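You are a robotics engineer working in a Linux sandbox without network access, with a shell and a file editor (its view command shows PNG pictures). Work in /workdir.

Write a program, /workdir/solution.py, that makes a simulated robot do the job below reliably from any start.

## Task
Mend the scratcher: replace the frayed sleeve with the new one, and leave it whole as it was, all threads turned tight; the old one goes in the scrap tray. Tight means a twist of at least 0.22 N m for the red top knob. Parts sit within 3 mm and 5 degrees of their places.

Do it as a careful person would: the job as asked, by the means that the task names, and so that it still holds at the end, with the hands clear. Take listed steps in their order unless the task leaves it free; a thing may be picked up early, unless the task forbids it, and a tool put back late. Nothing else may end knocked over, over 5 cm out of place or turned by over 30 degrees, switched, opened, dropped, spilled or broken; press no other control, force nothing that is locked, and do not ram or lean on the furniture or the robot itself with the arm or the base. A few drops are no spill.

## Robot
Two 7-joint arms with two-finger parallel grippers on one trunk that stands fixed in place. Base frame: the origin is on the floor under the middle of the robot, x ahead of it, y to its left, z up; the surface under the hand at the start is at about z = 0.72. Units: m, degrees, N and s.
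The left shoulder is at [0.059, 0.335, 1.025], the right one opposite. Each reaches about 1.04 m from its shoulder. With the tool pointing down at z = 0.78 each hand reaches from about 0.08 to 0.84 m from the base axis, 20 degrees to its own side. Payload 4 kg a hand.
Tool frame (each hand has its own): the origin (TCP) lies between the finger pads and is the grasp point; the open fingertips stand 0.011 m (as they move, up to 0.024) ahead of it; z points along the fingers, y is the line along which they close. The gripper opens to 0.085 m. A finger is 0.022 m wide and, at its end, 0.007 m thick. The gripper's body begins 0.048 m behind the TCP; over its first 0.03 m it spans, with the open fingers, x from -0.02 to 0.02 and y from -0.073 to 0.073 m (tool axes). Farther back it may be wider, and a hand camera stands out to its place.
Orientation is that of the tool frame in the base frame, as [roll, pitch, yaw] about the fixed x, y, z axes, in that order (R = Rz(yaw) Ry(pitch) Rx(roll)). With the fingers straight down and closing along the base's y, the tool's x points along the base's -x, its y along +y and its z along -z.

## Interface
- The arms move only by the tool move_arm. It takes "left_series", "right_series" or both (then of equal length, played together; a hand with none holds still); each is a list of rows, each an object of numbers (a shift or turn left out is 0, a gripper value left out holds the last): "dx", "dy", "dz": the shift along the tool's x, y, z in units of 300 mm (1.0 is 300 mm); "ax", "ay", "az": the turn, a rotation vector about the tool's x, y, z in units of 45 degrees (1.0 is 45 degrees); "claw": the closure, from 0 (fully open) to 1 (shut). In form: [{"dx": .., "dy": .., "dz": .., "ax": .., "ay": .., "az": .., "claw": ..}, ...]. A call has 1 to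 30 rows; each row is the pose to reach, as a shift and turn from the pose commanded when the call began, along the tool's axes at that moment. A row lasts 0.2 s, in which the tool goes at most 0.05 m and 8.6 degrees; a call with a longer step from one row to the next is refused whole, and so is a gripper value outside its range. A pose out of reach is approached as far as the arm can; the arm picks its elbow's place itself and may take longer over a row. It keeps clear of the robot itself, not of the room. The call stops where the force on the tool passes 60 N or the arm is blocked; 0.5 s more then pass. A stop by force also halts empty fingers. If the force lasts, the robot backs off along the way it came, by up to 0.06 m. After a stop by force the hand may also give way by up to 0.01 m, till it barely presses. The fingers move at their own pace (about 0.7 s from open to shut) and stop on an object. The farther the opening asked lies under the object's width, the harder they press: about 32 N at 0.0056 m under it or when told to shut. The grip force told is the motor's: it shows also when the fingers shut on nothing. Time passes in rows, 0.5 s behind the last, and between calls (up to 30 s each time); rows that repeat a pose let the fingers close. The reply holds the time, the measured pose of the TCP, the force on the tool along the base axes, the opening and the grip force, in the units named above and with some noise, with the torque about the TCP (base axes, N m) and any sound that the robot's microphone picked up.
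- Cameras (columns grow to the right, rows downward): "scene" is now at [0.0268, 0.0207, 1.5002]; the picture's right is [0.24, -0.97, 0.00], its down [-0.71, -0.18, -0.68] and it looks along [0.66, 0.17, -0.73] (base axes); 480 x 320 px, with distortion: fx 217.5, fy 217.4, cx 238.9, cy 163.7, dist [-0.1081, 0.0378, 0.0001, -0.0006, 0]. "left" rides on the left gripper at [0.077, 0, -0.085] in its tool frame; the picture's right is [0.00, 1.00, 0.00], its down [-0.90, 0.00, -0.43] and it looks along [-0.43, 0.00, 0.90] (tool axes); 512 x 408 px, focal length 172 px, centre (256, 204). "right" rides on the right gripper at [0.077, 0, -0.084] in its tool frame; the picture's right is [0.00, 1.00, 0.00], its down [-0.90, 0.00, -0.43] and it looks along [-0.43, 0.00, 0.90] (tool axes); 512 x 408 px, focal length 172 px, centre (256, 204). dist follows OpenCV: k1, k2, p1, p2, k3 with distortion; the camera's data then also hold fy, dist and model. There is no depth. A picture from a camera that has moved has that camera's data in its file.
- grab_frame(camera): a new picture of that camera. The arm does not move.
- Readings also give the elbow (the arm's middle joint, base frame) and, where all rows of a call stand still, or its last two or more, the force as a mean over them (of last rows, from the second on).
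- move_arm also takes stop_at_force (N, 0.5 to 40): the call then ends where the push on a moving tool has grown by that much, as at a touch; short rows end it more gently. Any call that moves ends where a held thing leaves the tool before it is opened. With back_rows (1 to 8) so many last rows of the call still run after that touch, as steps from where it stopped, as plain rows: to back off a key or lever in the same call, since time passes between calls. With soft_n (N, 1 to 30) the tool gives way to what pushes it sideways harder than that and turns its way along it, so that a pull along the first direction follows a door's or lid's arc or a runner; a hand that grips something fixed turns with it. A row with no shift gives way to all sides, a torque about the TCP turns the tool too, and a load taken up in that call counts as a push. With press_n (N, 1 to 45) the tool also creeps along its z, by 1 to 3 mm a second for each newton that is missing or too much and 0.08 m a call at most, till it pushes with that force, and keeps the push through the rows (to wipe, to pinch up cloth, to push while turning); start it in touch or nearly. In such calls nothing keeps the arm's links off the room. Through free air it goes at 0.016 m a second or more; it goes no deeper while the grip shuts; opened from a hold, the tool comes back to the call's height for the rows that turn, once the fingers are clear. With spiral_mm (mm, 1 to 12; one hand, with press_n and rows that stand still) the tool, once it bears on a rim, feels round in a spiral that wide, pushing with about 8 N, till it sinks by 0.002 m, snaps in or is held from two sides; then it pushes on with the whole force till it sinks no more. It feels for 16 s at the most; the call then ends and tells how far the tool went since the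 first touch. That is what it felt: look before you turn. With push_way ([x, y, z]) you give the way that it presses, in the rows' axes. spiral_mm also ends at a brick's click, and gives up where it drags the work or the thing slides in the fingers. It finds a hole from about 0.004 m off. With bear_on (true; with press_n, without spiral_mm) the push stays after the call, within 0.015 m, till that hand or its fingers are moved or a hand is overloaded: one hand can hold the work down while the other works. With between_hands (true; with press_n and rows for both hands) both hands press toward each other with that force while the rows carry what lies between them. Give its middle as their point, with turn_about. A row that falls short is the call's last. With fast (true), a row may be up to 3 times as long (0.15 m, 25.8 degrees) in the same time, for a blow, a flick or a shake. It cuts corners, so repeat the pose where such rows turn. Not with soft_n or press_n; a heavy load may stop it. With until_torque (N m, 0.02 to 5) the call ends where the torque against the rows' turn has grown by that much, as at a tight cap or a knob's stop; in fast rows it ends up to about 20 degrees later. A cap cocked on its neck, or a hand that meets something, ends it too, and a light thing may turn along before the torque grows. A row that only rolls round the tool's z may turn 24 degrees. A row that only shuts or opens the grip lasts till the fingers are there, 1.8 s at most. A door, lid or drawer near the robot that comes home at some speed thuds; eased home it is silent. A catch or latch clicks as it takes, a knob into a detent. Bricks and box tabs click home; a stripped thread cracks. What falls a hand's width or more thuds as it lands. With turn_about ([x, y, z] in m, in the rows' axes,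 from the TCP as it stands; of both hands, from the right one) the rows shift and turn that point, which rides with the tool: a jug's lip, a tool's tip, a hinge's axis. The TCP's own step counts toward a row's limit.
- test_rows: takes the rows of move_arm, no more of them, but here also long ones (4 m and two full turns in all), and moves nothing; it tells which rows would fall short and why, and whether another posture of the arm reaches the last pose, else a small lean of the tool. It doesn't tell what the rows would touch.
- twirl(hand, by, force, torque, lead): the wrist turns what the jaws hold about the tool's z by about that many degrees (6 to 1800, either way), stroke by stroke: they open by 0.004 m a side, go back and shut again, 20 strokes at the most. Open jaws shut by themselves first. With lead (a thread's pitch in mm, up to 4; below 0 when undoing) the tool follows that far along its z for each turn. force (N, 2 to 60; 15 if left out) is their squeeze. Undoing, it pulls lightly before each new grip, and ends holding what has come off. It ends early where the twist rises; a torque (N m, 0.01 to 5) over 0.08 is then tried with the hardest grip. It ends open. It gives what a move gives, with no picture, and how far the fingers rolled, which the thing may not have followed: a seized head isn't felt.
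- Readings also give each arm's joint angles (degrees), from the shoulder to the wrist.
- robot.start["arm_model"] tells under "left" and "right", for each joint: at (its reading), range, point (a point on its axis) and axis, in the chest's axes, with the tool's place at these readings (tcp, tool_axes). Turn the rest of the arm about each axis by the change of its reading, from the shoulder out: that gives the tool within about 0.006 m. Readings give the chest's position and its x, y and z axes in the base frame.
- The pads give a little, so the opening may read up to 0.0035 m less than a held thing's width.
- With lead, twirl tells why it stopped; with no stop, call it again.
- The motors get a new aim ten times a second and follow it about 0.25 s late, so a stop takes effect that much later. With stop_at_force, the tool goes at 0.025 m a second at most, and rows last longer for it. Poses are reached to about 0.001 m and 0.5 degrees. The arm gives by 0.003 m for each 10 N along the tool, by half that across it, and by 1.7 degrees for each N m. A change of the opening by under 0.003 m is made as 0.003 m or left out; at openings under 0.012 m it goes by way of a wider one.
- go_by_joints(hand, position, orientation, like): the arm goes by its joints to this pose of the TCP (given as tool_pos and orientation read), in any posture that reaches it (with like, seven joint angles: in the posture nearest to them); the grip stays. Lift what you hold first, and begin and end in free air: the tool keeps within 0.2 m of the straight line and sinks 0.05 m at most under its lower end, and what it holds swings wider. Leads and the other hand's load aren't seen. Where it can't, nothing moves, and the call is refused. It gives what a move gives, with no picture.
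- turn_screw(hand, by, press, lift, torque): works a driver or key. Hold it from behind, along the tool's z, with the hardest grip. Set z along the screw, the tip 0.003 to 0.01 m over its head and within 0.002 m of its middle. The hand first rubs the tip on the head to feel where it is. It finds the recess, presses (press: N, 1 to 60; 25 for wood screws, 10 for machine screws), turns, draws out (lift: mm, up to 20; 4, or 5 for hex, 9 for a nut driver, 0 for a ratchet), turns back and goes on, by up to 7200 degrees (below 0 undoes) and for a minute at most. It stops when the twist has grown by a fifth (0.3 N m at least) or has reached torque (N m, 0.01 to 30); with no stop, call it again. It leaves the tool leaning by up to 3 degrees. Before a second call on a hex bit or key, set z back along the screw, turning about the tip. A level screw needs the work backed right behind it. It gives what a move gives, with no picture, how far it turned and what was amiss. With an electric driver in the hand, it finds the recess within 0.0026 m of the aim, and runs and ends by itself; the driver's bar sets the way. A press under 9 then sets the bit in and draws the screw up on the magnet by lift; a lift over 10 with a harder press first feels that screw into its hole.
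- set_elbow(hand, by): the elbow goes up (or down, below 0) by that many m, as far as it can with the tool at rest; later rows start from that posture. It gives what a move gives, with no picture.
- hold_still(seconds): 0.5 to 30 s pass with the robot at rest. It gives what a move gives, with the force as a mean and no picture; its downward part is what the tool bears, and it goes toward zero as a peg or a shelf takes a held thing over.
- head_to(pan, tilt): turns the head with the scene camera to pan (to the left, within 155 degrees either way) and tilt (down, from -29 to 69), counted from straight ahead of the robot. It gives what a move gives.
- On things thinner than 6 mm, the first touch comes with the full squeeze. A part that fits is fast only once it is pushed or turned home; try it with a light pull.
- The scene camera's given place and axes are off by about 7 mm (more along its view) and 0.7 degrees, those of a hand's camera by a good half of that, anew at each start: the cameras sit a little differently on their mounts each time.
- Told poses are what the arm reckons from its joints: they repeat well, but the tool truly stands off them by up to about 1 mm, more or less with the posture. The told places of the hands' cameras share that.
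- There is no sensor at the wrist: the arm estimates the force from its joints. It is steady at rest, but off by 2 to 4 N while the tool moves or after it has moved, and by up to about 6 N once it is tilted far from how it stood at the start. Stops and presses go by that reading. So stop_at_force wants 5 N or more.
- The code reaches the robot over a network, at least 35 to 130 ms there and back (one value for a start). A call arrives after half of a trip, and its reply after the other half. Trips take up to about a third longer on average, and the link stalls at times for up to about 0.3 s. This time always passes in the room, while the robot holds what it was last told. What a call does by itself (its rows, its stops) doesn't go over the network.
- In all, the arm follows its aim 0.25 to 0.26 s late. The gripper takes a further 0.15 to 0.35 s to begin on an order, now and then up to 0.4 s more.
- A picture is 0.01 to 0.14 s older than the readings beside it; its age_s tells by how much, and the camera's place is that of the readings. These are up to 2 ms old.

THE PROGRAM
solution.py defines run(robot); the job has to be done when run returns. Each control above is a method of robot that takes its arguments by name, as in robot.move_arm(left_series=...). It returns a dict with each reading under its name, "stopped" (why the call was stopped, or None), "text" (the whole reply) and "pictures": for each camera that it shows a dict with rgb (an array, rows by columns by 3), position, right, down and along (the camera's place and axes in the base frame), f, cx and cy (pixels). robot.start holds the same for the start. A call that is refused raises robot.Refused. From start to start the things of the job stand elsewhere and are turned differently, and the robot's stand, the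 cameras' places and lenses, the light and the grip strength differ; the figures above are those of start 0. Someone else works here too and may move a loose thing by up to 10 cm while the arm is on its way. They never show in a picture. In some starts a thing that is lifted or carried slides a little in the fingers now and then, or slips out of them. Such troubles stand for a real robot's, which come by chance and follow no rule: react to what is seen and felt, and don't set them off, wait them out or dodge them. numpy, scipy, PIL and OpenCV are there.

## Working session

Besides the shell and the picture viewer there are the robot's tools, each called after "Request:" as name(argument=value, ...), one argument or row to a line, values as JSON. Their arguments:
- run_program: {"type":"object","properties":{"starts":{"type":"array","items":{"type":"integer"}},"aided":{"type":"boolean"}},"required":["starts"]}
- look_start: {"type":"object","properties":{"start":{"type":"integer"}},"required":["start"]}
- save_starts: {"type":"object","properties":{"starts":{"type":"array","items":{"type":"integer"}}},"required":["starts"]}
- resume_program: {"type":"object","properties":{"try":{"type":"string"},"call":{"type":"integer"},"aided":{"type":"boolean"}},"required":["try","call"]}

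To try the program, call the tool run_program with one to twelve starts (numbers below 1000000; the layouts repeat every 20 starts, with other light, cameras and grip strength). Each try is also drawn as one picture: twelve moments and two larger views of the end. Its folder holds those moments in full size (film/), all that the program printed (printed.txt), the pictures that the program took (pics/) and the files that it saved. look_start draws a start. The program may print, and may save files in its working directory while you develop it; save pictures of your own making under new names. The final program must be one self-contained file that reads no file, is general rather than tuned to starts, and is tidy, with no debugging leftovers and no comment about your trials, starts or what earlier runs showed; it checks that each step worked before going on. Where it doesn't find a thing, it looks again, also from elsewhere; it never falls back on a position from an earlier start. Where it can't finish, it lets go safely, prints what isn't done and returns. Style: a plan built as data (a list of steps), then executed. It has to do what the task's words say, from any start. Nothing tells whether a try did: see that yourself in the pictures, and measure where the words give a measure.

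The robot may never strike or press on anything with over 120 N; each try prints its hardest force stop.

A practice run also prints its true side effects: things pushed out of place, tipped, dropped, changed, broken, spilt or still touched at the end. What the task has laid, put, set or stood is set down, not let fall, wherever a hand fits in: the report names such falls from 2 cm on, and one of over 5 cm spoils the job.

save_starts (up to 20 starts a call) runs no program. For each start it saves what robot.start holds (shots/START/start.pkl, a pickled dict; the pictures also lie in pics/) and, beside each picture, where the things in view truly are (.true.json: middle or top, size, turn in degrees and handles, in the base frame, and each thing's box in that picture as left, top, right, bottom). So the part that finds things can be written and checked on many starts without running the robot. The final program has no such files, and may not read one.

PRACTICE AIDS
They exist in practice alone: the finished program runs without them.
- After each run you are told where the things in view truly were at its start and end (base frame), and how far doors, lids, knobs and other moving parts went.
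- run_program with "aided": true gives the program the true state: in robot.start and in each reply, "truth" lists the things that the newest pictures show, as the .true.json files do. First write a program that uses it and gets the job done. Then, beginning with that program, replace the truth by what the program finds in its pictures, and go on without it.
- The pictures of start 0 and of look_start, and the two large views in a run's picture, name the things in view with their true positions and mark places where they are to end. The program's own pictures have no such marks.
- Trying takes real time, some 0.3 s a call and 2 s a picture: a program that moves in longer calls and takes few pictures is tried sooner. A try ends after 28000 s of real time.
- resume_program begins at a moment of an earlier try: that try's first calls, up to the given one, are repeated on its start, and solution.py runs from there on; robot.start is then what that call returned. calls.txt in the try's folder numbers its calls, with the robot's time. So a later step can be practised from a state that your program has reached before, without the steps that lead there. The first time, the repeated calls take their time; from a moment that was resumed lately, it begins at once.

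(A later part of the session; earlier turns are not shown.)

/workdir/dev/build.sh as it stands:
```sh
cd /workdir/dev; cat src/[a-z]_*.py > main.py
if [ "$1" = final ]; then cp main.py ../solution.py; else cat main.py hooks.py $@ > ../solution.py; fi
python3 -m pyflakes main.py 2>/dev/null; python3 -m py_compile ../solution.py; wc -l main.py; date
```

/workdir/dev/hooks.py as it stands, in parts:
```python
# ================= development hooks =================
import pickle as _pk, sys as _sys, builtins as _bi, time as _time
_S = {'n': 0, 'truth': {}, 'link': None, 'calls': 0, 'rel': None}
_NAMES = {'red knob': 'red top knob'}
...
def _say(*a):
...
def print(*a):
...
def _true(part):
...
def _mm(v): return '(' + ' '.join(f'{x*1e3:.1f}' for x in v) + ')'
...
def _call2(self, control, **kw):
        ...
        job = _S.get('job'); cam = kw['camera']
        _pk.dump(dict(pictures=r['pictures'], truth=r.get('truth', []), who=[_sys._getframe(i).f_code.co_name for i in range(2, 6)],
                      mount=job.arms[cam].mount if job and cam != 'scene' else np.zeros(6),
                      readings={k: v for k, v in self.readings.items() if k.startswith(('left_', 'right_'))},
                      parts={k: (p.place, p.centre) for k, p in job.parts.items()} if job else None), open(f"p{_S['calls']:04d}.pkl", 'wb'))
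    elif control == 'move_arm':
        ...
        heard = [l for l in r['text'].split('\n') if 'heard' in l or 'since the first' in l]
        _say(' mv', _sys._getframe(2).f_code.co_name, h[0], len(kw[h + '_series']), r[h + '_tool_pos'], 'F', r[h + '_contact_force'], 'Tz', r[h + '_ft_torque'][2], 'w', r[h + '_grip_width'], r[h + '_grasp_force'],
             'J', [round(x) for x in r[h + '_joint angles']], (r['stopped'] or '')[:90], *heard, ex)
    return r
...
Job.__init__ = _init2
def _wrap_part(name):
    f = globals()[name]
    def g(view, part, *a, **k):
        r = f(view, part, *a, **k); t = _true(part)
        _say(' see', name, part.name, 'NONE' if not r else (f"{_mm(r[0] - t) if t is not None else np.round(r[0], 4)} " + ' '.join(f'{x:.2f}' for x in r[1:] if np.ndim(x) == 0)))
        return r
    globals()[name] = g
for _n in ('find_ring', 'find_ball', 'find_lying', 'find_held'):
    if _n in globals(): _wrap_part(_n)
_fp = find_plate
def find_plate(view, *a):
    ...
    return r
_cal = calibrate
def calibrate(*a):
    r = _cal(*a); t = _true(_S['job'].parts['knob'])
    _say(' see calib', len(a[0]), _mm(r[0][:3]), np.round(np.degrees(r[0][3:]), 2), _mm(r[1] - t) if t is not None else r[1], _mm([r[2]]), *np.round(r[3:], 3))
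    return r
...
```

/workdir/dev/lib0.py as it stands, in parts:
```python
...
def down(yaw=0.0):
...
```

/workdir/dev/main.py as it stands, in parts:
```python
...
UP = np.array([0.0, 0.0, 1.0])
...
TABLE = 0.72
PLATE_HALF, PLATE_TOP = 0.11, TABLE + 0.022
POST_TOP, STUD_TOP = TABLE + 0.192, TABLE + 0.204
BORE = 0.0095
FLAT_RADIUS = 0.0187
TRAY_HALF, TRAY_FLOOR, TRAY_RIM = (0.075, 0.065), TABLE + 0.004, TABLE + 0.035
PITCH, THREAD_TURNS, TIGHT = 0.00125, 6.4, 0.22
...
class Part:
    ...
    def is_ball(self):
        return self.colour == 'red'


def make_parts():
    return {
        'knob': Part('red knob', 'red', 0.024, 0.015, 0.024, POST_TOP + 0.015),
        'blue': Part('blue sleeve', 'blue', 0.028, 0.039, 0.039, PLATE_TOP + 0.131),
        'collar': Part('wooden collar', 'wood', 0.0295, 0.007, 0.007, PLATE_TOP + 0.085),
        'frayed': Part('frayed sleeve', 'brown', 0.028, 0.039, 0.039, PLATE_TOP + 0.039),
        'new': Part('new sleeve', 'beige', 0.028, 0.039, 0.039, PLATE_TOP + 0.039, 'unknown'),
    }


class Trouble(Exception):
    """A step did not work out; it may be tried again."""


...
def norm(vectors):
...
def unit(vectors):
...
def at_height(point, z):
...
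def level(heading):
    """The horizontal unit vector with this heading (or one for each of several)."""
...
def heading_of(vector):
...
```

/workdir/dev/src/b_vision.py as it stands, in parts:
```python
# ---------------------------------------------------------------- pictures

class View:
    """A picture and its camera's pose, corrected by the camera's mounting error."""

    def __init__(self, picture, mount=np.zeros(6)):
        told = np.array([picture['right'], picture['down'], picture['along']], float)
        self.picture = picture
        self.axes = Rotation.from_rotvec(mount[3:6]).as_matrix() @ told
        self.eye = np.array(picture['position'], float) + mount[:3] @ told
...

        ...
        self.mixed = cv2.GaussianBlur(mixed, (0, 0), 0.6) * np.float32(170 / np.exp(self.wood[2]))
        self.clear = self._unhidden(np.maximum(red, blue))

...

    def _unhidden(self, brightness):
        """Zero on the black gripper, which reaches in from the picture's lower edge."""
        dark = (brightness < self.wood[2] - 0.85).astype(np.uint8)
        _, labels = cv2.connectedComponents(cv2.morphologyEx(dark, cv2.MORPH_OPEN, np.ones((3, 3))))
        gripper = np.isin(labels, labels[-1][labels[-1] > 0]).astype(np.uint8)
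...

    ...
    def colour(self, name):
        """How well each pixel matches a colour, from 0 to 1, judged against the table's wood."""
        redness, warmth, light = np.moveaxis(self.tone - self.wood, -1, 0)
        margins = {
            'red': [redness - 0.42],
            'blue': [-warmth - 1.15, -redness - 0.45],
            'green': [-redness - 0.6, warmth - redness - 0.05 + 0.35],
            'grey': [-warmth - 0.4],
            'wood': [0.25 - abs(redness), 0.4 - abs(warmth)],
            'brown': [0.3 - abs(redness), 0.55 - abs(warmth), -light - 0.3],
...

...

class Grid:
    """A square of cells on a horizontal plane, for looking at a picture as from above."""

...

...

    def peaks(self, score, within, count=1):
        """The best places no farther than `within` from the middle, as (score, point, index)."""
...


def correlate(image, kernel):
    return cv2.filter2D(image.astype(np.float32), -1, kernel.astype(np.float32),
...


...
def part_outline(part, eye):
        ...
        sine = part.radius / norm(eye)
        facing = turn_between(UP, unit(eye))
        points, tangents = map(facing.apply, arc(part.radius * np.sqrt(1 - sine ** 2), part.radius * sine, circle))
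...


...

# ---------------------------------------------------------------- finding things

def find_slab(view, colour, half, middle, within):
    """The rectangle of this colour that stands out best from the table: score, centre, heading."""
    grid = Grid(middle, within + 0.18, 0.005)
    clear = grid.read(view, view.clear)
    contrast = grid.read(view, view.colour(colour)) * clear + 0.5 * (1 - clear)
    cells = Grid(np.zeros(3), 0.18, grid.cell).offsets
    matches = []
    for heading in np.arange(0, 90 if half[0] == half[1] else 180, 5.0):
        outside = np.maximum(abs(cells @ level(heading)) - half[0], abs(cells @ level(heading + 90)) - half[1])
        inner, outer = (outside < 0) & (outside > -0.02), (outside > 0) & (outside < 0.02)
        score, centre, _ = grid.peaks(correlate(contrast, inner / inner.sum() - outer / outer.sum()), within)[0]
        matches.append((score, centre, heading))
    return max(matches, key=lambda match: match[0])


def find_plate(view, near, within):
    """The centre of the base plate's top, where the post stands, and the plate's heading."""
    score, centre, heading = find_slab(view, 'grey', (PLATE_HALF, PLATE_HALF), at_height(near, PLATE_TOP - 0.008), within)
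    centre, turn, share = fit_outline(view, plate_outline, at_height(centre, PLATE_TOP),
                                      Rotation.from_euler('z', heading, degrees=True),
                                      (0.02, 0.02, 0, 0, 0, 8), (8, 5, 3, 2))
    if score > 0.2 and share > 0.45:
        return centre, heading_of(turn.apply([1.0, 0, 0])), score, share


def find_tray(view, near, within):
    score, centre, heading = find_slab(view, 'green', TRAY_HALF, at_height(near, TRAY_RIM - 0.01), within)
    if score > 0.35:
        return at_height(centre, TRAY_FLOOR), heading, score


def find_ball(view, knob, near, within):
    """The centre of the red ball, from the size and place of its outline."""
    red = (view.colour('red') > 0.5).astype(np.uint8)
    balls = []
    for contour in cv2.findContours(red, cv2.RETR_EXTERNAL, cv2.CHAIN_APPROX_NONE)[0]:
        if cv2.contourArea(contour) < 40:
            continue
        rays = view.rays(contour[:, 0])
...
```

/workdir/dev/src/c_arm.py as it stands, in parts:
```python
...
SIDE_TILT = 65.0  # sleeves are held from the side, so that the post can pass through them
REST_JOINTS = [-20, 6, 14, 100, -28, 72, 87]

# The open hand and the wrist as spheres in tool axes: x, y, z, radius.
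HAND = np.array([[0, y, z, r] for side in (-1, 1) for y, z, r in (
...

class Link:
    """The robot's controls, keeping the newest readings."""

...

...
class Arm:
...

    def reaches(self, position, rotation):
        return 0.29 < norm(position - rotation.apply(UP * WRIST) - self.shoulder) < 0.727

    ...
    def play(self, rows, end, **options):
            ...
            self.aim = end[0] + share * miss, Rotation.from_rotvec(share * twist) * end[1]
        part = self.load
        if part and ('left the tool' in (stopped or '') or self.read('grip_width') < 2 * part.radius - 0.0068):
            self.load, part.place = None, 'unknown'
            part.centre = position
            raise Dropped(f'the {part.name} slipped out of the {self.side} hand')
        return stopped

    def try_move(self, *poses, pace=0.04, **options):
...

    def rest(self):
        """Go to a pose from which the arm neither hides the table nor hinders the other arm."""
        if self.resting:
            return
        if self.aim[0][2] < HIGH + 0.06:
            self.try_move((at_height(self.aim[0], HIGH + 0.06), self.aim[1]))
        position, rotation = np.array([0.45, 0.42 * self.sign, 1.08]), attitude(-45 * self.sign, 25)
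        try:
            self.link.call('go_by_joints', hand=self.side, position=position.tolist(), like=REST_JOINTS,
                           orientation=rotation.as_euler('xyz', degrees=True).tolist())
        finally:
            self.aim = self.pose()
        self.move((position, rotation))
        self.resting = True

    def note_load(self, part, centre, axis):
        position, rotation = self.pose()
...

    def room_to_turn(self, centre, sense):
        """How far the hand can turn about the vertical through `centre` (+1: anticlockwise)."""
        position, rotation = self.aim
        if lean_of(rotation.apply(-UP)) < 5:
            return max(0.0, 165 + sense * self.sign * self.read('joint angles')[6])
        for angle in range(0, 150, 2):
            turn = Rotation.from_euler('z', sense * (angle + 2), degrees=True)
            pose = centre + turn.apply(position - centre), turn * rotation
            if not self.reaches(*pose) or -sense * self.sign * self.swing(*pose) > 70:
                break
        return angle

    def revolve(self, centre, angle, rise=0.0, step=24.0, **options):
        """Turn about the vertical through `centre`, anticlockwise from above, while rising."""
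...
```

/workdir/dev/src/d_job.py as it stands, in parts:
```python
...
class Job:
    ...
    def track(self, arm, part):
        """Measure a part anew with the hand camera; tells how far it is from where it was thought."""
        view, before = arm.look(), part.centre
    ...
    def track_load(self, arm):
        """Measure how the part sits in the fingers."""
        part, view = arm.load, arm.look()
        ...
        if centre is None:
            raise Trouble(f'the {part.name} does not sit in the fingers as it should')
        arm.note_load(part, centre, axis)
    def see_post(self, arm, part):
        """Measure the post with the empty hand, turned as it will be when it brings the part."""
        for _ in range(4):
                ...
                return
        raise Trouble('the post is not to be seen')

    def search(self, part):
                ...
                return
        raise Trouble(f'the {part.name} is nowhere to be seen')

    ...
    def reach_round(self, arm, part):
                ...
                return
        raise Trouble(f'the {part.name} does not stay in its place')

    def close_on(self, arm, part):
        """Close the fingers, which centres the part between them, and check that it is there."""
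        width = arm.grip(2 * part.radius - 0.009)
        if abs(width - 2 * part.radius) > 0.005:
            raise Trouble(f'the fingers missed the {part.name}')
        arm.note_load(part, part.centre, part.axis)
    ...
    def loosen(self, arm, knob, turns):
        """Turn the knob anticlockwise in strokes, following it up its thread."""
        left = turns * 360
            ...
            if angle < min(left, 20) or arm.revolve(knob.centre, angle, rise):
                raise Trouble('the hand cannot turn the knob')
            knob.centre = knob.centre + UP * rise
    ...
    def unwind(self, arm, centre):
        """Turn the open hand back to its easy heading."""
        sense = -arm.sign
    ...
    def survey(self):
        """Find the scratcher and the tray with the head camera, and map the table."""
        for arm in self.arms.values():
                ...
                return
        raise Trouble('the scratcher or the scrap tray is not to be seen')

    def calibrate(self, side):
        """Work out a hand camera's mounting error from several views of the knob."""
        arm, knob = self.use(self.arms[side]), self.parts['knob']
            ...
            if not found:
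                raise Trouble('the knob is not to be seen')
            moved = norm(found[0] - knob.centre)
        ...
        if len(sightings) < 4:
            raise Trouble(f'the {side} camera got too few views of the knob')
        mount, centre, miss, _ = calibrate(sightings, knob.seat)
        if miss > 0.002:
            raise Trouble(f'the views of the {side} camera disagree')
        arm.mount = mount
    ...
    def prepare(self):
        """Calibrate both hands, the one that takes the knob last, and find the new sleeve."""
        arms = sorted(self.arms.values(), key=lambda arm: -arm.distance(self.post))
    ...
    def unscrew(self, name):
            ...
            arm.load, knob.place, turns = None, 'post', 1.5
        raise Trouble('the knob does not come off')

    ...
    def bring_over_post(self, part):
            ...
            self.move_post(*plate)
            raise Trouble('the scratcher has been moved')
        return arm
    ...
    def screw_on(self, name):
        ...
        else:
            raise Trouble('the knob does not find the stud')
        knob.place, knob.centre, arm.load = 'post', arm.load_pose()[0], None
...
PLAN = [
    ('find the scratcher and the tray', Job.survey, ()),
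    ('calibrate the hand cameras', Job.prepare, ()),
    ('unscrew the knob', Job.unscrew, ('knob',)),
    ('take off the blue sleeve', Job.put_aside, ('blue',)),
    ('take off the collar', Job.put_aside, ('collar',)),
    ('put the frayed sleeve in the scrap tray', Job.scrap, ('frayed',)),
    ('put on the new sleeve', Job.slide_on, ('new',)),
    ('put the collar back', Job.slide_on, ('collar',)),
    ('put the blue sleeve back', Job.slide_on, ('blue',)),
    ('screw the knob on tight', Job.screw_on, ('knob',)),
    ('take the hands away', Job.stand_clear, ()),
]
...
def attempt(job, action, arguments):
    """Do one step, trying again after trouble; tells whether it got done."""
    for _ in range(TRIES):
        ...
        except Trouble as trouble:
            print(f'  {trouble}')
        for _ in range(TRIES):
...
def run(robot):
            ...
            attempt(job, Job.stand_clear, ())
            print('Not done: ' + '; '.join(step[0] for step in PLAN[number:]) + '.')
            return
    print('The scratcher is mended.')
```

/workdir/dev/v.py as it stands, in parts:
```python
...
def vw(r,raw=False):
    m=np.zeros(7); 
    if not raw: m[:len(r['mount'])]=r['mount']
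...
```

View /workdir/pics/a.png

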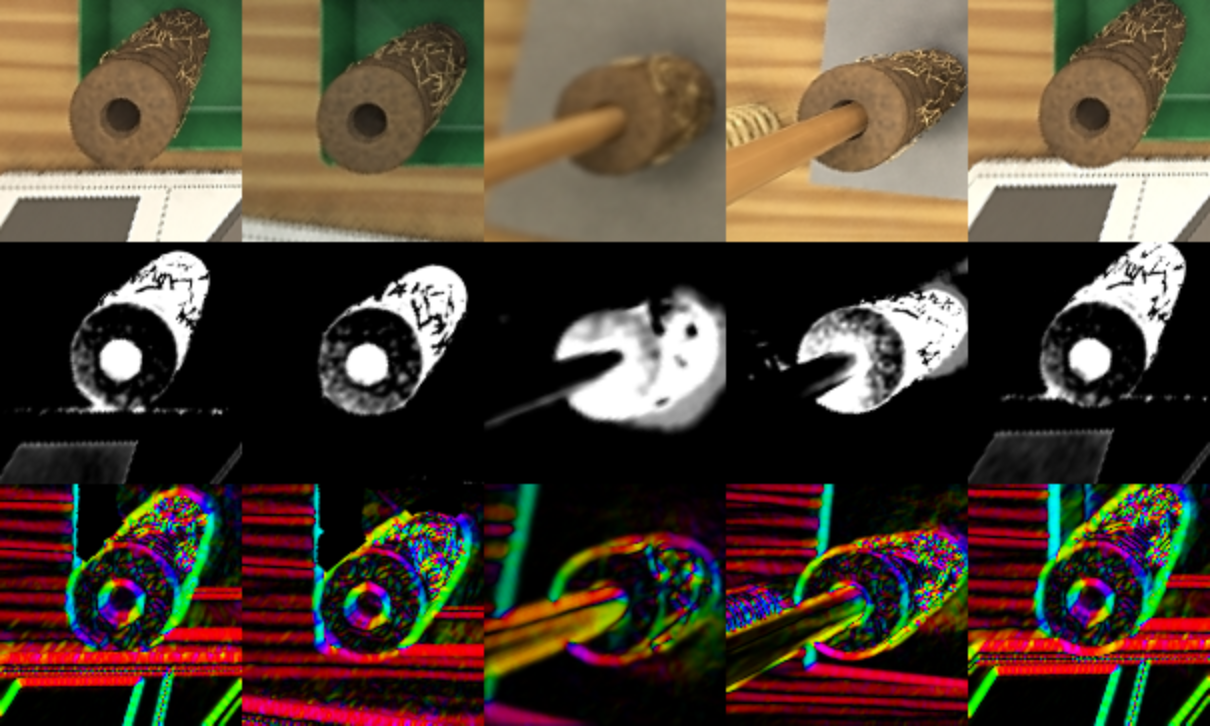

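```bash
cd /workdir/dev/src; python3 - <<'E'
s=open('a_head.py').read()
s=s.replace('''        return self.colour == 'red'
''','''        return self.colour == 'red'

    def depth(self, axis):
        """How far the part reaches below its centre when its axis points this way."""
        lean = np.radians(lean_of(axis))
        if self.is_ball:
            return self.radius if lean > 0.7 else self.below * np.cos(lean) + FLAT_RADIUS * np.sin(lean)
        return self.below * abs(np.cos(lean)) + self.radius * np.sin(lean)


@dataclass
class Sighting:
    centre: np.ndarray
    axis: np.ndarray
    score: float
''')
s=s.replace("BORE = 0.0095\n","POST_RADIUS, BORE = 0.008, 0.0095\n")
open('a_head.py','w').write(s)

s=open('b_vision.py').read()
s=s.replace('''    """A picture and its camera's pose, corrected by the camera's mounting error."""

    def __init__(self, picture, mount=np.zeros(6)):''','''    """A picture and its camera's pose.

    `mount` corrects the camera: a shift, a turn, and how much its blur shrinks outlines.
    """

    def __init__(self, picture, mount=np.zeros(7)):''')
s=s.replace("        self.picture = picture\n","        self.picture, self.shrink = picture, mount[6]\n")
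a=s.index("        self.clear = self._unhidden"); b=s.index("\n",a)
s=s[:a]+"        self.clear = self._unhidden()"+s[b:]
s=s.replace("def _unhidden(self, brightness):","def _unhidden(self):")
s=s.replace("        dark = (brightness < self.wood[2] - 0.85).astype(np.uint8)\n","        redness, warmth, light = np.moveaxis(self.tone - self.wood, -1, 0)\n        dark = ((light < -0.8) & (warmth < -0.35) & (redness > -0.55) & (redness < 0.1)).astype(np.uint8)\n")
s=s.replace("'green': [-redness - 0.6, warmth - redness - 0.05 + 0.35],","'green': [-redness - 0.6, warmth - redness + 0.3],")
s=s.replace("'wood': [0.25 - abs(redness), 0.4 - abs(warmth)],","'wood': [0.35 - abs(redness), 0.5 - abs(warmth)],")
a=s.index("    def peaks(self"); b=s.index("def correlate(")
s=s[:a]+'''    def best(self, score, within, allowed=anywhere):
        """The highest score no farther than `within` from the middle, and its place."""
        score = np.where((norm(self.offsets) <= within) & allowed(self.points), score, -1.0)
        index = np.unravel_index(score.argmax(), score.shape)
        return score[index], self.points[index]


'''+s[b:]
s=s.replace("class Grid:",'''def anywhere(_points):
    return True


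class Grid:''')
a=s.index("# ---------------------------------------------------------------- finding things")
s=s[:a]+'''# ---------------------------------------------------------------- finding things

def find_slab(view, colour, half, middle, within, allowed=anywhere):
    """Rectangles of this colour that stand out from the table, best first: score, centre, heading."""
    margin = 1.42 * max(half) + 0.025
    grid = Grid(middle, within + margin, min(0.005, max(half) / 12))
    clear = grid.read(view, view.clear)
    contrast = grid.read(view, view.colour(colour)) * clear + 0.5 * (1 - clear)
    cells = Grid(np.zeros(3), margin, grid.cell).offsets
    matches = []
    for heading in np.arange(0, 90, 5.0) if half[0] == half[1] else np.arange(0, 180, 10.0):
        outside = np.maximum(abs(cells @ level(heading)) - half[0], abs(cells @ level(heading + 90)) - half[1])
        inner, outer = (outside < 0) & (outside > -0.02), (outside > 0) & (outside < 0.02)
        score = correlate(contrast, inner / inner.sum() - outer / outer.sum())
        matches.append((*grid.best(score, within, allowed), heading))
    return sorted(matches, key=lambda match: -match[0])


def find_plate(view, near, within):
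    """The centre of the base plate's top, where the post stands, and the plate's heading."""
    score, centre, heading = find_slab(view, 'grey', (PLATE_HALF, PLATE_HALF),
                                       at_height(near, PLATE_TOP - 0.008), within)[0]
    centre, turn, share = fit_outline(view, plate_outline, at_height(centre, PLATE_TOP),
                                      Rotation.from_euler('z', heading, degrees=True),
                                      (0.02, 0.02, 0, 0, 0, 8), (8, 5, 3, 2))
    return (centre, heading_of(turn.apply([1.0, 0, 0])), score, share) if score > 0.3 and share > 0.4 else None


def find_tray(view, near, within):
    """The centre of the scrap tray's floor, and the tray's heading."""
    score, centre, heading = find_slab(view, 'green', TRAY_HALF, at_height(near, TRAY_RIM - 0.005), within)[0]
    return (at_height(centre, TRAY_FLOOR), heading, score) if score > 0.35 else None


def red_outlines(view):
    """The rays along the outline of each red patch."""
    red = (view.colour('red') > 0.5).astype(np.uint8)
    contours = cv2.findContours(red, cv2.RETR_EXTERNAL, cv2.CHAIN_APPROX_NONE)[0]
    return [view.rays(contour[:, 0]) for contour in contours if cv2.contourArea(contour) > 60]


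def find_ball(view, knob, near, within, allowed=anywhere):
    """The red ball nearest to a place, ranged by the size of its outline."""
    balls = []
    for rays in red_outlines(view):
        weight = np.ones(len(rays))
        for _ in range(10):  # the rays that graze a ball form a cone; cuts lie inside it
            cone = np.linalg.lstsq(rays * weight[:, None], weight, rcond=None)[0]
            opening = np.arccos(min(0.999999, 1 / norm(cone)))
            inside = (opening - np.arccos(np.clip(rays @ unit(cone), -1, 1))) / opening
            weight = 1 / (1 + (np.maximum(inside, 0) / 0.03) ** 2)
        centre = view.eye + unit(cone) * knob.radius / np.sin(opening + 0.3 / view.focal[0])
        if norm(centre - near) > within + 0.15 * norm(centre - view.eye):
            continue
        centre, _, share = fit_part(view, knob, centre, unit(view.eye - centre), (0.02, 0.02, 0.02, 0, 0, 0))
        centre = centre + (centre - view.eye) * view.shrink * norm(centre - view.eye)
        if share > 0.45 and allowed(centre):
            balls.append(Sighting(centre, knob.axis, share))
    return min(balls, key=lambda ball: norm(ball.centre - near), default=None)


def knob_pose(views, knob, near):
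    """Centre and axis of the knob, from how its flat cuts its outline and where its hole shows."""
    seen = [(view, ball.centre) for view in views for ball in [find_ball(view, knob, near, 0.025)] if ball]
    if len(seen) < 2:
        return None
    across = [np.eye(3) - np.outer(*[unit(centre - view.eye)] * 2) * 0.98 for view, centre in seen]
    centre = np.linalg.solve(sum(across), sum(flat @ each for flat, (_, each) in zip(across, seen)))
    heights = np.linspace(1, -1, 1500)
    axes = level(137.5 * np.arange(1500)) * np.sqrt(1 - heights ** 2)[:, None] + heights[:, None] * UP
    cost = np.zeros(len(axes))
    for view, _ in seen:
        sight, distance = unit(centre - view.eye), norm(centre - view.eye)
        sine = knob.radius / distance
        normals = turn_between(UP, sight).apply(level(np.arange(0, 360, 10.0)) * np.sqrt(1 - sine ** 2) - UP * sine)
        rays = min(red_outlines(view), key=lambda each: norm(unit(each.mean(axis=0)) - sight))
        cut = -np.max(rays @ normals.T, axis=0) * distance
        cut -= np.percentile(cut, 35)
        facing = -axes @ normals.T
        rim = knob.below * facing + FLAT_RADIUS * np.sqrt(np.maximum(1 - facing ** 2, 0))
        expected = np.where(facing > knob.below / knob.radius, knob.radius - rim, 0)
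        visible = view.sample(view.clear, view.pixels(centre + normals * knob.radius)) > 0.99
        cost += np.mean(np.log1p(((cut - expected) / 0.0012) ** 2) * visible, axis=1)
        red = view.sample(view.tone[..., 0] + view.tone[..., 2], view.pixels(centre - axes * knob.below))
        dark = np.clip((np.median(red) - red - 0.25) / 0.5, 0, 1)
        cost += (0.35 - dark) * np.clip(axes @ sight - 0.3, 0, 0.3)
    return Sighting(centre, axes[cost.argmin()], -cost.min() / len(seen))


def edge_directions(view, grid):
    """Edge directions on the grid as complex numbers of doubled angle, up to 1 in size."""
    image = grid.read(view, view.mixed)
    along_x, along_y = np.gradient(cv2.GaussianBlur(image, (0, 0), 0.6), axis=(0, 1))
    doubled = np.sum((along_x + 1j * along_y) ** 2, axis=-1)
    return doubled / (abs(doubled) + 12) * grid.read(view, view.clear)


def find_standing(view, part, near, within, allowed=anywhere):
    """A sleeve or collar that stands upright at the height of `near`, by the rings of its top."""
    distance = norm(view.eye - near - UP * part.above)
    grid = Grid(near + UP * part.above, within + 0.04, np.clip(distance / 180, 0.001, 0.0022))
    directions = edge_directions(view, grid)
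    cells = Grid(np.zeros(3), 0.035, grid.cell).offsets
    radius, radial = norm(cells), np.exp(2j * np.arctan2(cells[..., 1], cells[..., 0]))
    bands = [np.exp(-((radius - size) / (0.8 * grid.cell)) ** 2) for size in (part.radius, BORE)]
    kernel = radial * sum(band / band.sum() for band in bands) / 2
    rings = correlate(directions.real, kernel.real) + correlate(directions.imag, kernel.imag)
    face = (radius > BORE + 0.003) & (radius < part.radius - 0.003)
    colour = correlate(grid.read(view, view.colour('blue' if part.colour == 'blue' else 'wood')), face / face.sum())
    score, top = grid.best(rings * np.minimum(1, 2 * colour), within, allowed)
    centre, _, share = fit_part(view, part, top - UP * part.above, UP, (0.004, 0.004, 0.0003, 0, 0, 0), (3, 2, 2))
    return Sighting(centre, UP, score) if score > 0.25 and share > 0.3 else None


def find_lying(view, part, near, within, allowed=anywhere):
    """A sleeve that lies on its side with its axis at about the height of `near`."""
    matches = find_slab(view, part.colour, (part.above, part.radius), near, within, allowed)
    fits = [Sighting(*fit_part(view, part, centre, level(heading), (0.006, 0.006, 0.003, 4, 4, 15), (6, 4, 3, 2, 2)))
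            for score, centre, heading in matches[:5] if score > 0.2]
    return max((fit for fit in fits if fit.score > 0.4), key=lambda fit: fit.score, default=None)


def fit_mount(sightings, height):
    """A hand camera's corrections from (view, centre of the ball as seen) pairs.

    Also returns the ball's centre, and the worst disagreement that is left among the views.
    """
    def misses(x):
        rows = []
        for view, seen in sightings:
            local = view.axes @ (seen - view.eye)
            miss = Rotation.from_rotvec(x[3:6]).apply(view.axes @ (x[7:] - view.eye) - x[:3])
            miss -= local * (1 + x[6] * norm(local))
            rows.append(miss - 0.6 * (miss @ unit(local)) * unit(local))  # the range counts for less
        return np.array(rows)

    def costs(x):
        return np.concatenate([misses(x).ravel() / 0.0004, x[:3] / 0.004, x[3:6] / 0.007,
                               [x[6] / 0.15, (x[9] - height) / 0.0007]])

    x = least_squares(costs, np.concatenate([np.zeros(7), sightings[0][1]]), method='lm').x
    return x[:7], x[7:], norm(misses(x)).max()


'''
open('b_vision.py','w').write(s)

s=open('c_arm.py').read()
a=s.index("# The open hand"); b=s.index("class Link:")
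s=s[:a]+'''CAMERA = np.array([0.077, 0.0, -0.085])  # in tool axes

# The open hand and the wrist as spheres in tool axes: x, y, z, radius.
HAND = np.array([[x, y * side, z, r] for side in (-1, 1) for x, y, z, r in (
    (0.006, 0.045, 0.012, 0.007), (-0.006, 0.045, 0.012, 0.007), (0, 0.049, -0.008, 0.013),
    (0, 0.053, -0.035, 0.02), (0, 0.053, -0.065, 0.022))]
    + [[0, 0, -0.09, 0.042], [0.077, 0, -0.095, 0.028]]
    + [[0, 0, z, 0.05] for z in np.arange(-0.14, -0.35, -0.04)])


'''+s[b:]
s=s.replace("np.zeros(6)","np.zeros(7)")
a=s.index("        part = self.load\n        if part and"); b=s.index("        return stopped\n",a)
s=s[:a]+'''        part = self.load
        if part and self.read('grip_width') < 2 * part.radius - 0.0068:
            part.place, part.centre, self.load = 'unknown', self.load_pose()[0], None
            raise Trouble(f'the {part.name} slipped out of the {self.side} hand')
'''+s[b:]
s=s.replace("_between(","between(").replace("turnbetween","turn_between")
a=s.index("    def rest(self):"); b=s.index("    def note_load(")
s=s[:a]+'''    def rest(self):
        """Go to a pose and posture in which the arm neither hides the table nor hinders the other."""
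        if self.resting:
            return
        position, rotation = np.array([0.45, 0.42 * self.sign, 1.08]), attitude(-45 * self.sign, 25)
        if self.aim[0][2] < HIGH + 0.05:
            self.travel(position, rotation)
        if abs(self.read('joint angles') - REST_JOINTS).max() > 30:
            self.link.call('go_by_joints', hand=self.side, position=position.tolist(), like=REST_JOINTS,
                           orientation=rotation.as_euler('xyz', degrees=True).tolist())
            self.aim = self.pose()
        if norm(self.aim[0] - position) > 0.005:
            self.move((position, rotation))
        self.resting = True

'''+s[b:]
a=s.index("    def room_to_turn("); b=s.index("    def revolve(")
s=s[:a]+'''    def room_to_turn(self, centre, sense):
        """How far the hand can turn about the vertical through `centre` (+1: anticlockwise)."""
        position, rotation = self.aim
        limit = 160 if lean_of(rotation.apply(-UP)) < 5 else 75
        most = limit + sense * self.sign * self.swing(position, rotation)
        for angle in range(0, int(most), 2):
            turn = Rotation.from_euler('z', sense * (angle + 2), degrees=True)
            if not self.reaches(centre + turn.apply(position - centre), turn * rotation, 0.004):
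                return angle
        return max(most, 0)

'''+s[b:]
s=s.replace('''    def reaches(self, position, rotation):
        return 0.29 < norm(position - rotation.apply(UP * WRIST) - self.shoulder) < 0.727''','''    def reaches(self, position, rotation, slack=0.0):
        return 0.29 < norm(position - rotation.apply(UP * WRIST) - self.shoulder) < 0.723 + slack''')
open('c_arm.py','w').write(s)
E
grep -n "between" c_arm.py
cat > d_scene.py <<'E'
# ---------------------------------------------------------------- the scene

def box_gap(points, centre, heading, half):
    """Horizontal distance from points to a rectangle."""
    offsets = (points - centre) @ np.array([level(heading), level(heading + 90)]).T
    return norm(np.maximum(abs(offsets) - half, 0))


def apart(points, point):
    """Horizontal distance."""
    return norm((points - point)[..., :2])


def grasp(part, centre, heading, tilt):
    """The tool's pose on a part that stands upright at `centre`."""
    rotation = attitude(heading, tilt)
    if part.is_ball:
        return centre - rotation.apply(UP * (0.012 if tilt else 0.008)), rotation
    if part.above < 0.02:  # only the fingertips' lower corners can hold a thin part
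        return centre + UP * 0.0135 - level(heading) * 0.007, rotation
    return centre + UP * 0.015, rotation


def way_in(position, rotation):
    """The poses from which a grasp is looked at: from above the things, and from close by."""
    ahead = rotation.apply(UP) * [1, 1, 0]
    near = position - ahead * 0.075 + UP * (0.042 - 0.03 * norm(ahead))
    top = max(near[2], HIGH - 0.02)
    return (at_height(near - ahead * 0.35 * (top - near[2]), top), rotation), (near, rotation)


def settling(part, axis_in_tool):
    """The tilt at which to set a part down so that it stands, or at least lies nearer to that.

    Returns the number of regrasps that will still be needed, with a fraction for the strain.
    The knob stays put not only on its flat, but also leaning by 60, 120 or 150 degrees.
    """
    tilts = np.arange(-25, 64 if part.is_ball else 71, 1.0)
    axes = attitude_range(tilts).apply(axis_in_tool)
    leans = np.degrees(np.arccos(np.clip(axes[:, 2], -1, 1)))
    if part.is_ball:
        rests = [(0, 0, 22), (1, 60, 7), (2, 120, 7), (2.5, 150, 7), (3, 180, 10)]
    else:
        rests = [(0, 0, 20), (1, 90, 5)]
    costs = np.min([np.where(abs(leans - lean) < slack, steps, 9) + abs(leans - lean) / 100
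                    for steps, lean, slack in rests], axis=0)
    return costs.min(), tilts[costs.argmin()]


def attitude_range(tilts):
    return Rotation.from_euler('ZYZ', [[0, 180 - tilt, 180] for tilt in tilts], degrees=True)


class Scene:
    """Where the things are, and where there is room."""

    def __init__(self, arms):
        self.arms = arms
        self.parts = make_parts()
        self.post = self.plate_heading = self.tray = self.tray_heading = None
        self.map = self.free = self.inland = self.clutter = None

    def move_post(self, post, heading=None):
        self.post = at_height(post, PLATE_TOP)
        self.plate_heading = self.plate_heading if heading is None else heading
        for part in self.parts.values():
            if part.place == 'post':
                part.centre = at_height(post, part.seat if part.centre is None else part.centre[2])

    def seat(self, part):
        return at_height(self.post, part.seat)

    def loose(self, but):
        return [part for part in self.parts.values() if part is not but and part.place in ('table', 'tray')]

    def plate_gap(self, points):
        return box_gap(points, self.post, self.plate_heading, PLATE_HALF)

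    def tray_gap(self, points):
        return box_gap(points, self.tray, self.tray_heading, TRAY_HALF)

    def ground(self, point):
        """The height of what lies under a point."""
        return PLATE_TOP if self.plate_gap(point) == 0 else TRAY_FLOOR if self.tray_gap(point) == 0 else TABLE

    def draw_map(self, view):
        """Map the distance to anything but bare table, to the table's edge and to tall clutter."""
        grid = self.map = Grid(np.array([0.55, 0.0, TABLE]), 0.85, 0.01)

        def distances(mask):
            return cv2.distanceTransform(mask.astype(np.uint8), cv2.DIST_L2, 5) * grid.cell

        def opened(mask):
            return cv2.morphologyEx(cv2.medianBlur(mask.astype(np.uint8), 3), cv2.MORPH_OPEN, np.ones((3, 3)))

        redness, warmth, light = np.moveaxis(grid.read(view, view.tone) - view.wood, -1, 0)
        labels = cv2.connectedComponents(opened((abs(redness) < 0.2) & (abs(warmth) < 0.24) & (light > -0.7)),
                                         connectivity=4)[1]
        table = labels == np.bincount(labels[(apart(grid.points, self.post) < 0.25) & (labels > 0)]).argmax()
        hull = cv2.convexHull(cv2.findNonZero(table.astype(np.uint8)))
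        self.free = distances(table)
        self.inland = distances(cv2.fillConvexPoly(np.zeros(table.shape, np.uint8), hull, 1))
        pale = (warmth < -0.35) & (light > -0.1) & (redness > -0.5)
        self.clutter = distances(1 - opened(pale & (self.inland > 0.02) & (self.plate_gap(grid.points) > 0.03)))

    def on_map(self, values, points):
        cells = np.round((points - self.map.points[0, 0])[..., :2] / self.map.cell).astype(int)
        return values[tuple(np.moveaxis(np.clip(cells, 0, len(values) - 1), -1, 0))]

    def room(self, poses, part, spheres=HAND, berth=0.0):
        """The least gap between the hand in these poses and all things but `part`.

        The post and what is on it count as wider by `berth`, or not at all if that is None.
        """
        points = np.concatenate([position + rotation.apply(spheres[:, :3]) for position, rotation in poses])
        things = [(self.plate_gap(points), PLATE_TOP),
                  (self.on_map(self.clutter, points) + 0.2 * (points[:, 2] - TABLE), TABLE + 0.27)]
        if part.centre is None or part.place == 'hand' or self.tray_gap(part.centre) > 0:
            things.append((self.tray_gap(points), TRAY_RIM))
        for other in self.loose(part):
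            wide = other.radius if other.axis[2] > 0.9 else np.hypot(other.radius, other.below)
            things.append((apart(points, other.centre) - wide - 0.003, other.centre[2] + max(other.above, other.depth(other.axis))))
        if berth is not None:
            stack = [other.centre[2] + other.above for other in self.parts.values() if other.place == 'post']
            things += [(apart(points, self.post) - POST_RADIUS - berth, STUD_TOP),
                       (apart(points, self.post) - 0.031, max(stack, default=PLATE_TOP))]
        gaps = [np.hypot(np.maximum(gap, 0), np.maximum(points[:, 2] - top, 0)) for gap, top in things]
        return np.min(np.array(gaps) - np.tile(spheres[:, 3], len(poses)))

    def tilt_for(self, arm, part):
        """The knob is held from straight above if the arm gets there, else from aslant."""
        if not part.is_ball:
            return SIDE_TILT
        return 0.0 if arm.reaches(at_height(self.post, HIGH - 0.015), attitude(0, 0)) else 35.0

    def approach(self, arm, part, centre, tilt=None):
        """The heading from which the hand best gets at a place, and the room that it has there."""
        tilt = self.tilt_for(arm, part) if tilt is None else tilt
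        berth = None if apart(centre, self.post) < 0.02 else 0.0
        choices = []
        for change in (0, 15, -15, 30, -30, 45, -45, 60, -60, 75, -75, -90, -105):
            swing = arm.easy_swing(centre) + change
            pose = grasp(part, centre, arm.heading(centre, swing), tilt)
            poses = [pose, *way_in(*pose), (at_height(pose[0], HIGH - 0.02), pose[1])]
            if (10 if tilt > 45 else -70) <= swing <= 115 and all(arm.reaches(*each) for each in poses):
                room = self.room(poses, part, berth=berth)
                choices.append((min(room, 0.015) - abs(change) * 5e-5, arm.heading(centre, swing), room))
                if room > 0.015:
                    break
        return max(choices)[1:] if choices else (None, -1.0)

    def heading_for(self, arm, part, centre, tilt=None):
        heading, _ = self.approach(arm, part, centre, tilt)
        if heading is None:
            raise Trouble(f'the {arm.side} arm cannot get the {part.name} at {np.round(centre, 2)}')
        return heading

    def best_arm(self, part, places, arms):
        """Of these arms the one that gets at all the places best, or None."""
        merits = []
        for arm in arms:
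            room = min(self.approach(arm, part, place)[1] for place in places)
            if room > (0.002 if part.place == 'table' else -0.5):
                far = max(arm.distance(place) for place in places)
                merits.append((20 * min(room, 0.01) - far + 0.03 * (not arm.resting), arm))
        return max(merits, key=lambda merit: merit[0])[1] if merits else None

    def ways_to_right(self, arm, part):
        """Grasps from above on a fallen part, as (cost, offset from its centre, rotation)."""
        if part.is_ball or part.axis[2] > 0.7:
            headings = heading_of(part.axis) + np.arange(0, 360, 15)
        else:
            headings = heading_of(part.axis) + np.array([0, 180])
        for heading in headings:
            for tilt in (-25, -15, -5, 5, 20, 35, 50):
                rotation = attitude(heading, tilt)
                axis = part.axis if part.is_ball or part.axis[2] > 0.7 else np.sign(part.axis @ level(heading)) * part.axis
                if part.is_ball:
                    offsets = [rotation.apply(UP) * -0.012]
                elif part.axis[2] > 0.7:
                    offsets = [UP * max(0.016, part.above - 0.012)] * (abs(tilt) < 21)
                else:
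                    offsets = [axis * min(0.012, part.above / 2) + UP * rise for rise in (0.006, 0.016)]
                for extra, offset in enumerate(offsets):
                    poses = [(part.centre + offset + UP * rise, rotation) for rise in (0, 0.05, 0.1, 0.16, 0.21)]
                    swing = arm.swing(*poses[0])
                    if abs(swing - 10) > (150 if tilt < 10 else 80) or not all(arm.reaches(*pose) for pose in poses):
                        continue
                    room = self.room(poses, part)
                    if room > 0.001:
                        steps = settling(part, rotation.inv().apply(axis))[0]
                        yield (steps + 0.1 * extra - 25 * min(room, 0.012) + abs(swing - 30) / 1500
                               + 0.3 * arm.distance(part.centre), offset, rotation, axis)

    def corridors(self, part):
        """Where the hands will have to be, low down, for the steps with the other parts."""
        bottom = self.parts['new']
        wanted = [(arm, bottom, self.seat(bottom)) for arm in self.arms]
        wanted.append((self.arms[0], bottom, self.tray + UP * bottom.below))
        wanted += [(min(self.arms, key=lambda arm: arm.distance(other.centre)), other, other.centre)
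                   for other in self.loose(part) if other.place == 'table']
        points = [self.post[None]]
        for arm, other, centre in wanted:
            heading, _ = self.approach(arm, other, centre)
            if heading is not None:
                pose = grasp(other, centre, heading, self.tilt_for(arm, other))
                points += [position + rotation.apply(HAND[:, :3]) for position, rotation in (pose, way_in(*pose)[1])]
        points = np.concatenate(points)
        return points[points[:, 2] - 0.06 < TABLE + part.below + part.above]

    def free_spot(self, arm, part, near, taker=None):
        """A clear place for a part, well in from the table's edges and out of the hands' way."""
        taker = taker or arm
        spots = self.map.points[::2, ::2].reshape(-1, 3)
        gap = np.min([self.on_map(self.free, spots), self.plate_gap(spots), self.tray_gap(spots)]
                     + [apart(spots, other.centre) - 0.05 for other in self.loose(part)], axis=0)
        spots, gap = spots[gap > 0.06], gap[gap > 0.06]
        cost = apart(spots, near) - 1.5 * np.minimum(gap, 0.09) - np.minimum(self.on_map(self.inland, spots), 0.27)
        for each in (arm, taker):
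            far = apart(spots, each.shoulder)
            cost += 0.4 * np.maximum(far - 0.55, 0) + np.maximum(0.33 - far, 0)
        cost += 0.15 * (apart(spots[:, None], self.corridors(part)).min(axis=1) < 0.085)
        best = 0.0, None
        for centre in spots[np.argsort(cost)[:200]] + UP * part.below:
            room = min(self.approach(each, part, centre)[1] for each in {arm, taker})
            if room > best[0]:
                best = room, centre
            if room > 0.014:
                break
        if best[1] is None:
            raise Trouble(f'there is no free place for the {part.name}')
        return best[1]

    def carrying_heights(self, arm, poses, berth):
        """For each pose the lowest height of the TCP at which hand and load clear the things."""
        part = arm.load
        spheres = np.vstack([HAND, [*arm.load_centre, np.hypot(part.radius, part.below)]])
        heights = []
        for position, rotation in poses:
            hang = part.depth(rotation.apply(arm.load_axis)) - rotation.apply(arm.load_centre)[2]
            top = STUD_TOP + 0.012 + hang
            heights.append(next((z for z in np.arange(TRAY_RIM + 0.012 + hang, top, 0.03)
                                 if self.room([(at_height(position, z), rotation)], part, spheres, berth) > 0.012), top))
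        return heights


E
cat > e_job.py <<'E'
# ---------------------------------------------------------------- the job

class Job:
    """The steps of the plan, and the looking and handling that they are made of."""

    def __init__(self, robot):
        self.link = Link(robot)
        self.arms = {side: Arm(self.link, side) for side in ('left', 'right')}
        self.scene = Scene(list(self.arms.values()))
        self.parts = self.scene.parts
        self.head_error = np.zeros(3)

    def use(self, arm):
        """Send the other arm to rest."""
        for other in self.arms.values():
            if other is not arm:
                other.rest()
        return arm

    def nearest_arm(self, point):
        return self.use(min(self.arms.values(), key=lambda arm: arm.distance(point) + 0.08 * arm.resting))

    # -- looking

    def post_has_moved(self):
        """Check the scratcher's place with the head camera."""
        plate = find_plate(self.link.look('scene'), self.scene.post + self.head_error, 0.13)
        if plate and apart(plate[0] - self.head_error, self.scene.post) > 0.012:
            self.scene.move_post(plate[0] - self.head_error, plate[1])
            return True
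        return False

    def see_post(self, arm, part):
        """Measure the post with the empty hand, turned as it will be when it brings the part."""
        scene = self.scene
        for back in (0.11, 0.11, 0.16, 0.07):
            seat = scene.seat(part)
            position, rotation = grasp(part, seat, scene.heading_for(arm, part, seat), scene.tilt_for(arm, part))
            arm.travel(at_height(position - rotation.apply(UP) * back, HIGH - 0.02), rotation)
            plate = find_plate(arm.look(), scene.post, 0.12)
            if not plate:
                self.post_has_moved()
                continue
            scene.move_post(*plate[:2])
            if apart(plate[0], seat) < 0.01:
                return
        raise Trouble('the post is not to be seen')

    def track(self, arm, part):
        """Measure a part anew with the hand camera; tells how far it is from where it was thought."""
        view, before, scene = arm.look(), part.centre, self.scene
        if part.is_ball:
            found = find_ball(view, part, before, 0.12, self.possible(part))
            if found and part.place != 'post' and abs(found.centre[2] - before[2]) < 0.02:
                sight = found.centre - view.eye
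                found.centre = view.eye + sight * (before[2] - view.eye[2]) / sight[2]
        elif part.axis[2] > 0.98:
            found = find_standing(view, part, before, 0.12, self.possible(part))
        else:
            found = Sighting(*fit_part(view, part, before, part.axis, (0.003, 0.003, 0.002, 3, 3, 3), (6, 4, 3, 2)))
            found = found if found.score > 0.3 else None
        if part.place == 'post':
            plate = find_plate(view, found.centre if found else scene.post, 0.02 if found else 0.12)
            if plate and not found and not part.is_ball:
                centre, _, share = fit_part(view, part, at_height(plate[0], before[2]), UP, (0.001, 0.001, 0, 0, 0, 0))
                found = Sighting(centre, UP, share) if share > 0.4 else None
            if plate and found and apart(plate[0], found.centre) > 0.012:
                found = None
            elif found:
                scene.move_post(found.centre, plate and plate[1])
        if not found:
            part.place = 'unknown'
            raise Trouble(f'the {part.name} is not where it was')
        part.centre = found.centre
        return norm(part.centre - before)

    def track_load(self, arm):
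        """Measure how the part sits in the fingers."""
        part, view = arm.load, arm.look()
        centre, axis = arm.load_pose()
        if part.is_ball:
            found = find_ball(view, part, centre, 0.02)
            centre = found and found.centre
        else:
            centre, axis, share = fit_part(view, part, centre, axis, (0.004, 0.004, 0.004, 4, 4, 0), (8, 5, 3, 2, 2))
            centre = centre if share > 0.4 else None
        if centre is None:
            raise Trouble(f'the {part.name} does not sit in the fingers as it should')
        arm.note_load(part, centre, axis)

    def possible(self, part, refuted=()):
        """A test of whether the part can be at a place: over the table, and where nothing else is."""
        scene = self.scene
        taken = [other.centre for other in scene.loose(part)] + list(refuted)
        if part.place != 'post':
            taken.append(scene.post)

        def allowed(points):
            good = (scene.on_map(scene.inland, points) > 0) & (scene.on_map(scene.clutter, points) > 0)
            for point in taken:
                good = good & (apart(points, point) > 0.028)
            return good
        return allowed if part.place != 'post' else anywhere

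    def view_from_above(self, arm, part, point, ahead=0.03, aside=0.0, lowest=HIGH):
        """A picture straight down, with `point` so far ahead and aside, from as low as is safe."""
        heading = arm.heading(point, min(arm.easy_swing(point), 60))
        rotation = attitude(heading, 25)
        position = point - level(heading) * ahead - level(heading + 90) * aside - rotation.apply(CAMERA)
        for _ in range(40):
            if arm.reaches(at_height(position, HIGH), rotation):
                break
            position = position + unit(at_height(arm.shoulder, position[2]) - position) * 0.01
        z = next((z for z in np.arange(lowest, HIGH, 0.03) if arm.reaches(at_height(position, z), rotation)
                  and self.scene.room([(at_height(position, z), rotation)], part) > 0.03), HIGH)
        arm.travel(at_height(position, z), rotation)
        return arm.look()

    def spot(self, view, part, near, within, refuted=()):
        """The best sighting of a part, standing or lying, on the table or on the plate."""
        scene, allowed = self.scene, self.possible(part, refuted)
        if part.is_ball:
            return find_ball(view, part, at_height(near, TABLE + 0.03), within,
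                             lambda centre: allowed(centre) and abs(centre[2] - scene.ground(centre) - 0.02) < 0.03)
        found = []
        for ground in (TABLE, PLATE_TOP) if scene.plate_gap(near) < within else (TABLE,):
            def there(points, on_plate=ground > TABLE):
                return allowed(points) & ((scene.plate_gap(points) == 0) == on_plate)
            found.append(find_standing(view, part, at_height(near, ground + part.below), within, there))
            if part.above > 0.02:
                found.append(find_lying(view, part, at_height(near, ground + part.radius), within, there))
        return max(filter(None, found), key=lambda sighting: sighting.score, default=None)

    def inspect(self, part, near):
        """Look closely from above at how a part lies; tells whether it is there."""
        arm = self.nearest_arm(near)
        if part.is_ball:
            views = [self.view_from_above(arm, part, near, *offset, TABLE + 0.1)
                     for offset in ((0.11, 0), (0.02, 0.11), (0.02, -0.11), (-0.045, 0))]
            found = knob_pose(views, part, near)
            if found and found.centre[2] - self.scene.ground(found.centre) < 0.019 and found.axis[2] > 0:
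                found.axis = UP
            if found:
                found.centre[2] = self.scene.ground(found.centre) + min(part.depth(found.axis), 0.0235)
        else:
            found = self.spot(self.view_from_above(arm, part, near, lowest=TABLE + 0.14), part, near, 0.05)
        if found:
            part.place, part.centre, part.axis = 'table', found.centre, found.axis * np.sign(
                1 if part.is_ball else found.axis[2] + 1e-9)
        return bool(found)

    def find_on_post(self, part):
        """See whether a part is on the post, at its seat or caught on top."""
        arm = self.nearest_arm(self.scene.post)
        self.see_post(arm, part)
        view, seat = arm.look(), self.scene.seat(part)
        if part.is_ball:
            found = [find_ball(view, part, seat, 0.01)]
        else:
            found = [find_standing(view, part, at_height(seat, z), 0.007) for z in (part.seat, POST_TOP + part.below)]
        found = max(filter(None, found), key=lambda sighting: sighting.score, default=None)
        if found:
            part.place, part.centre, part.axis = 'post', found.centre, UP
        return bool(found)

    def search(self, part):
        """Look for a part: first about where it was last, then all over the table."""
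        stations = [np.array([x, y, TABLE]) for y in (-0.35, 0.0, 0.35) for x in (0.68, 0.42)]
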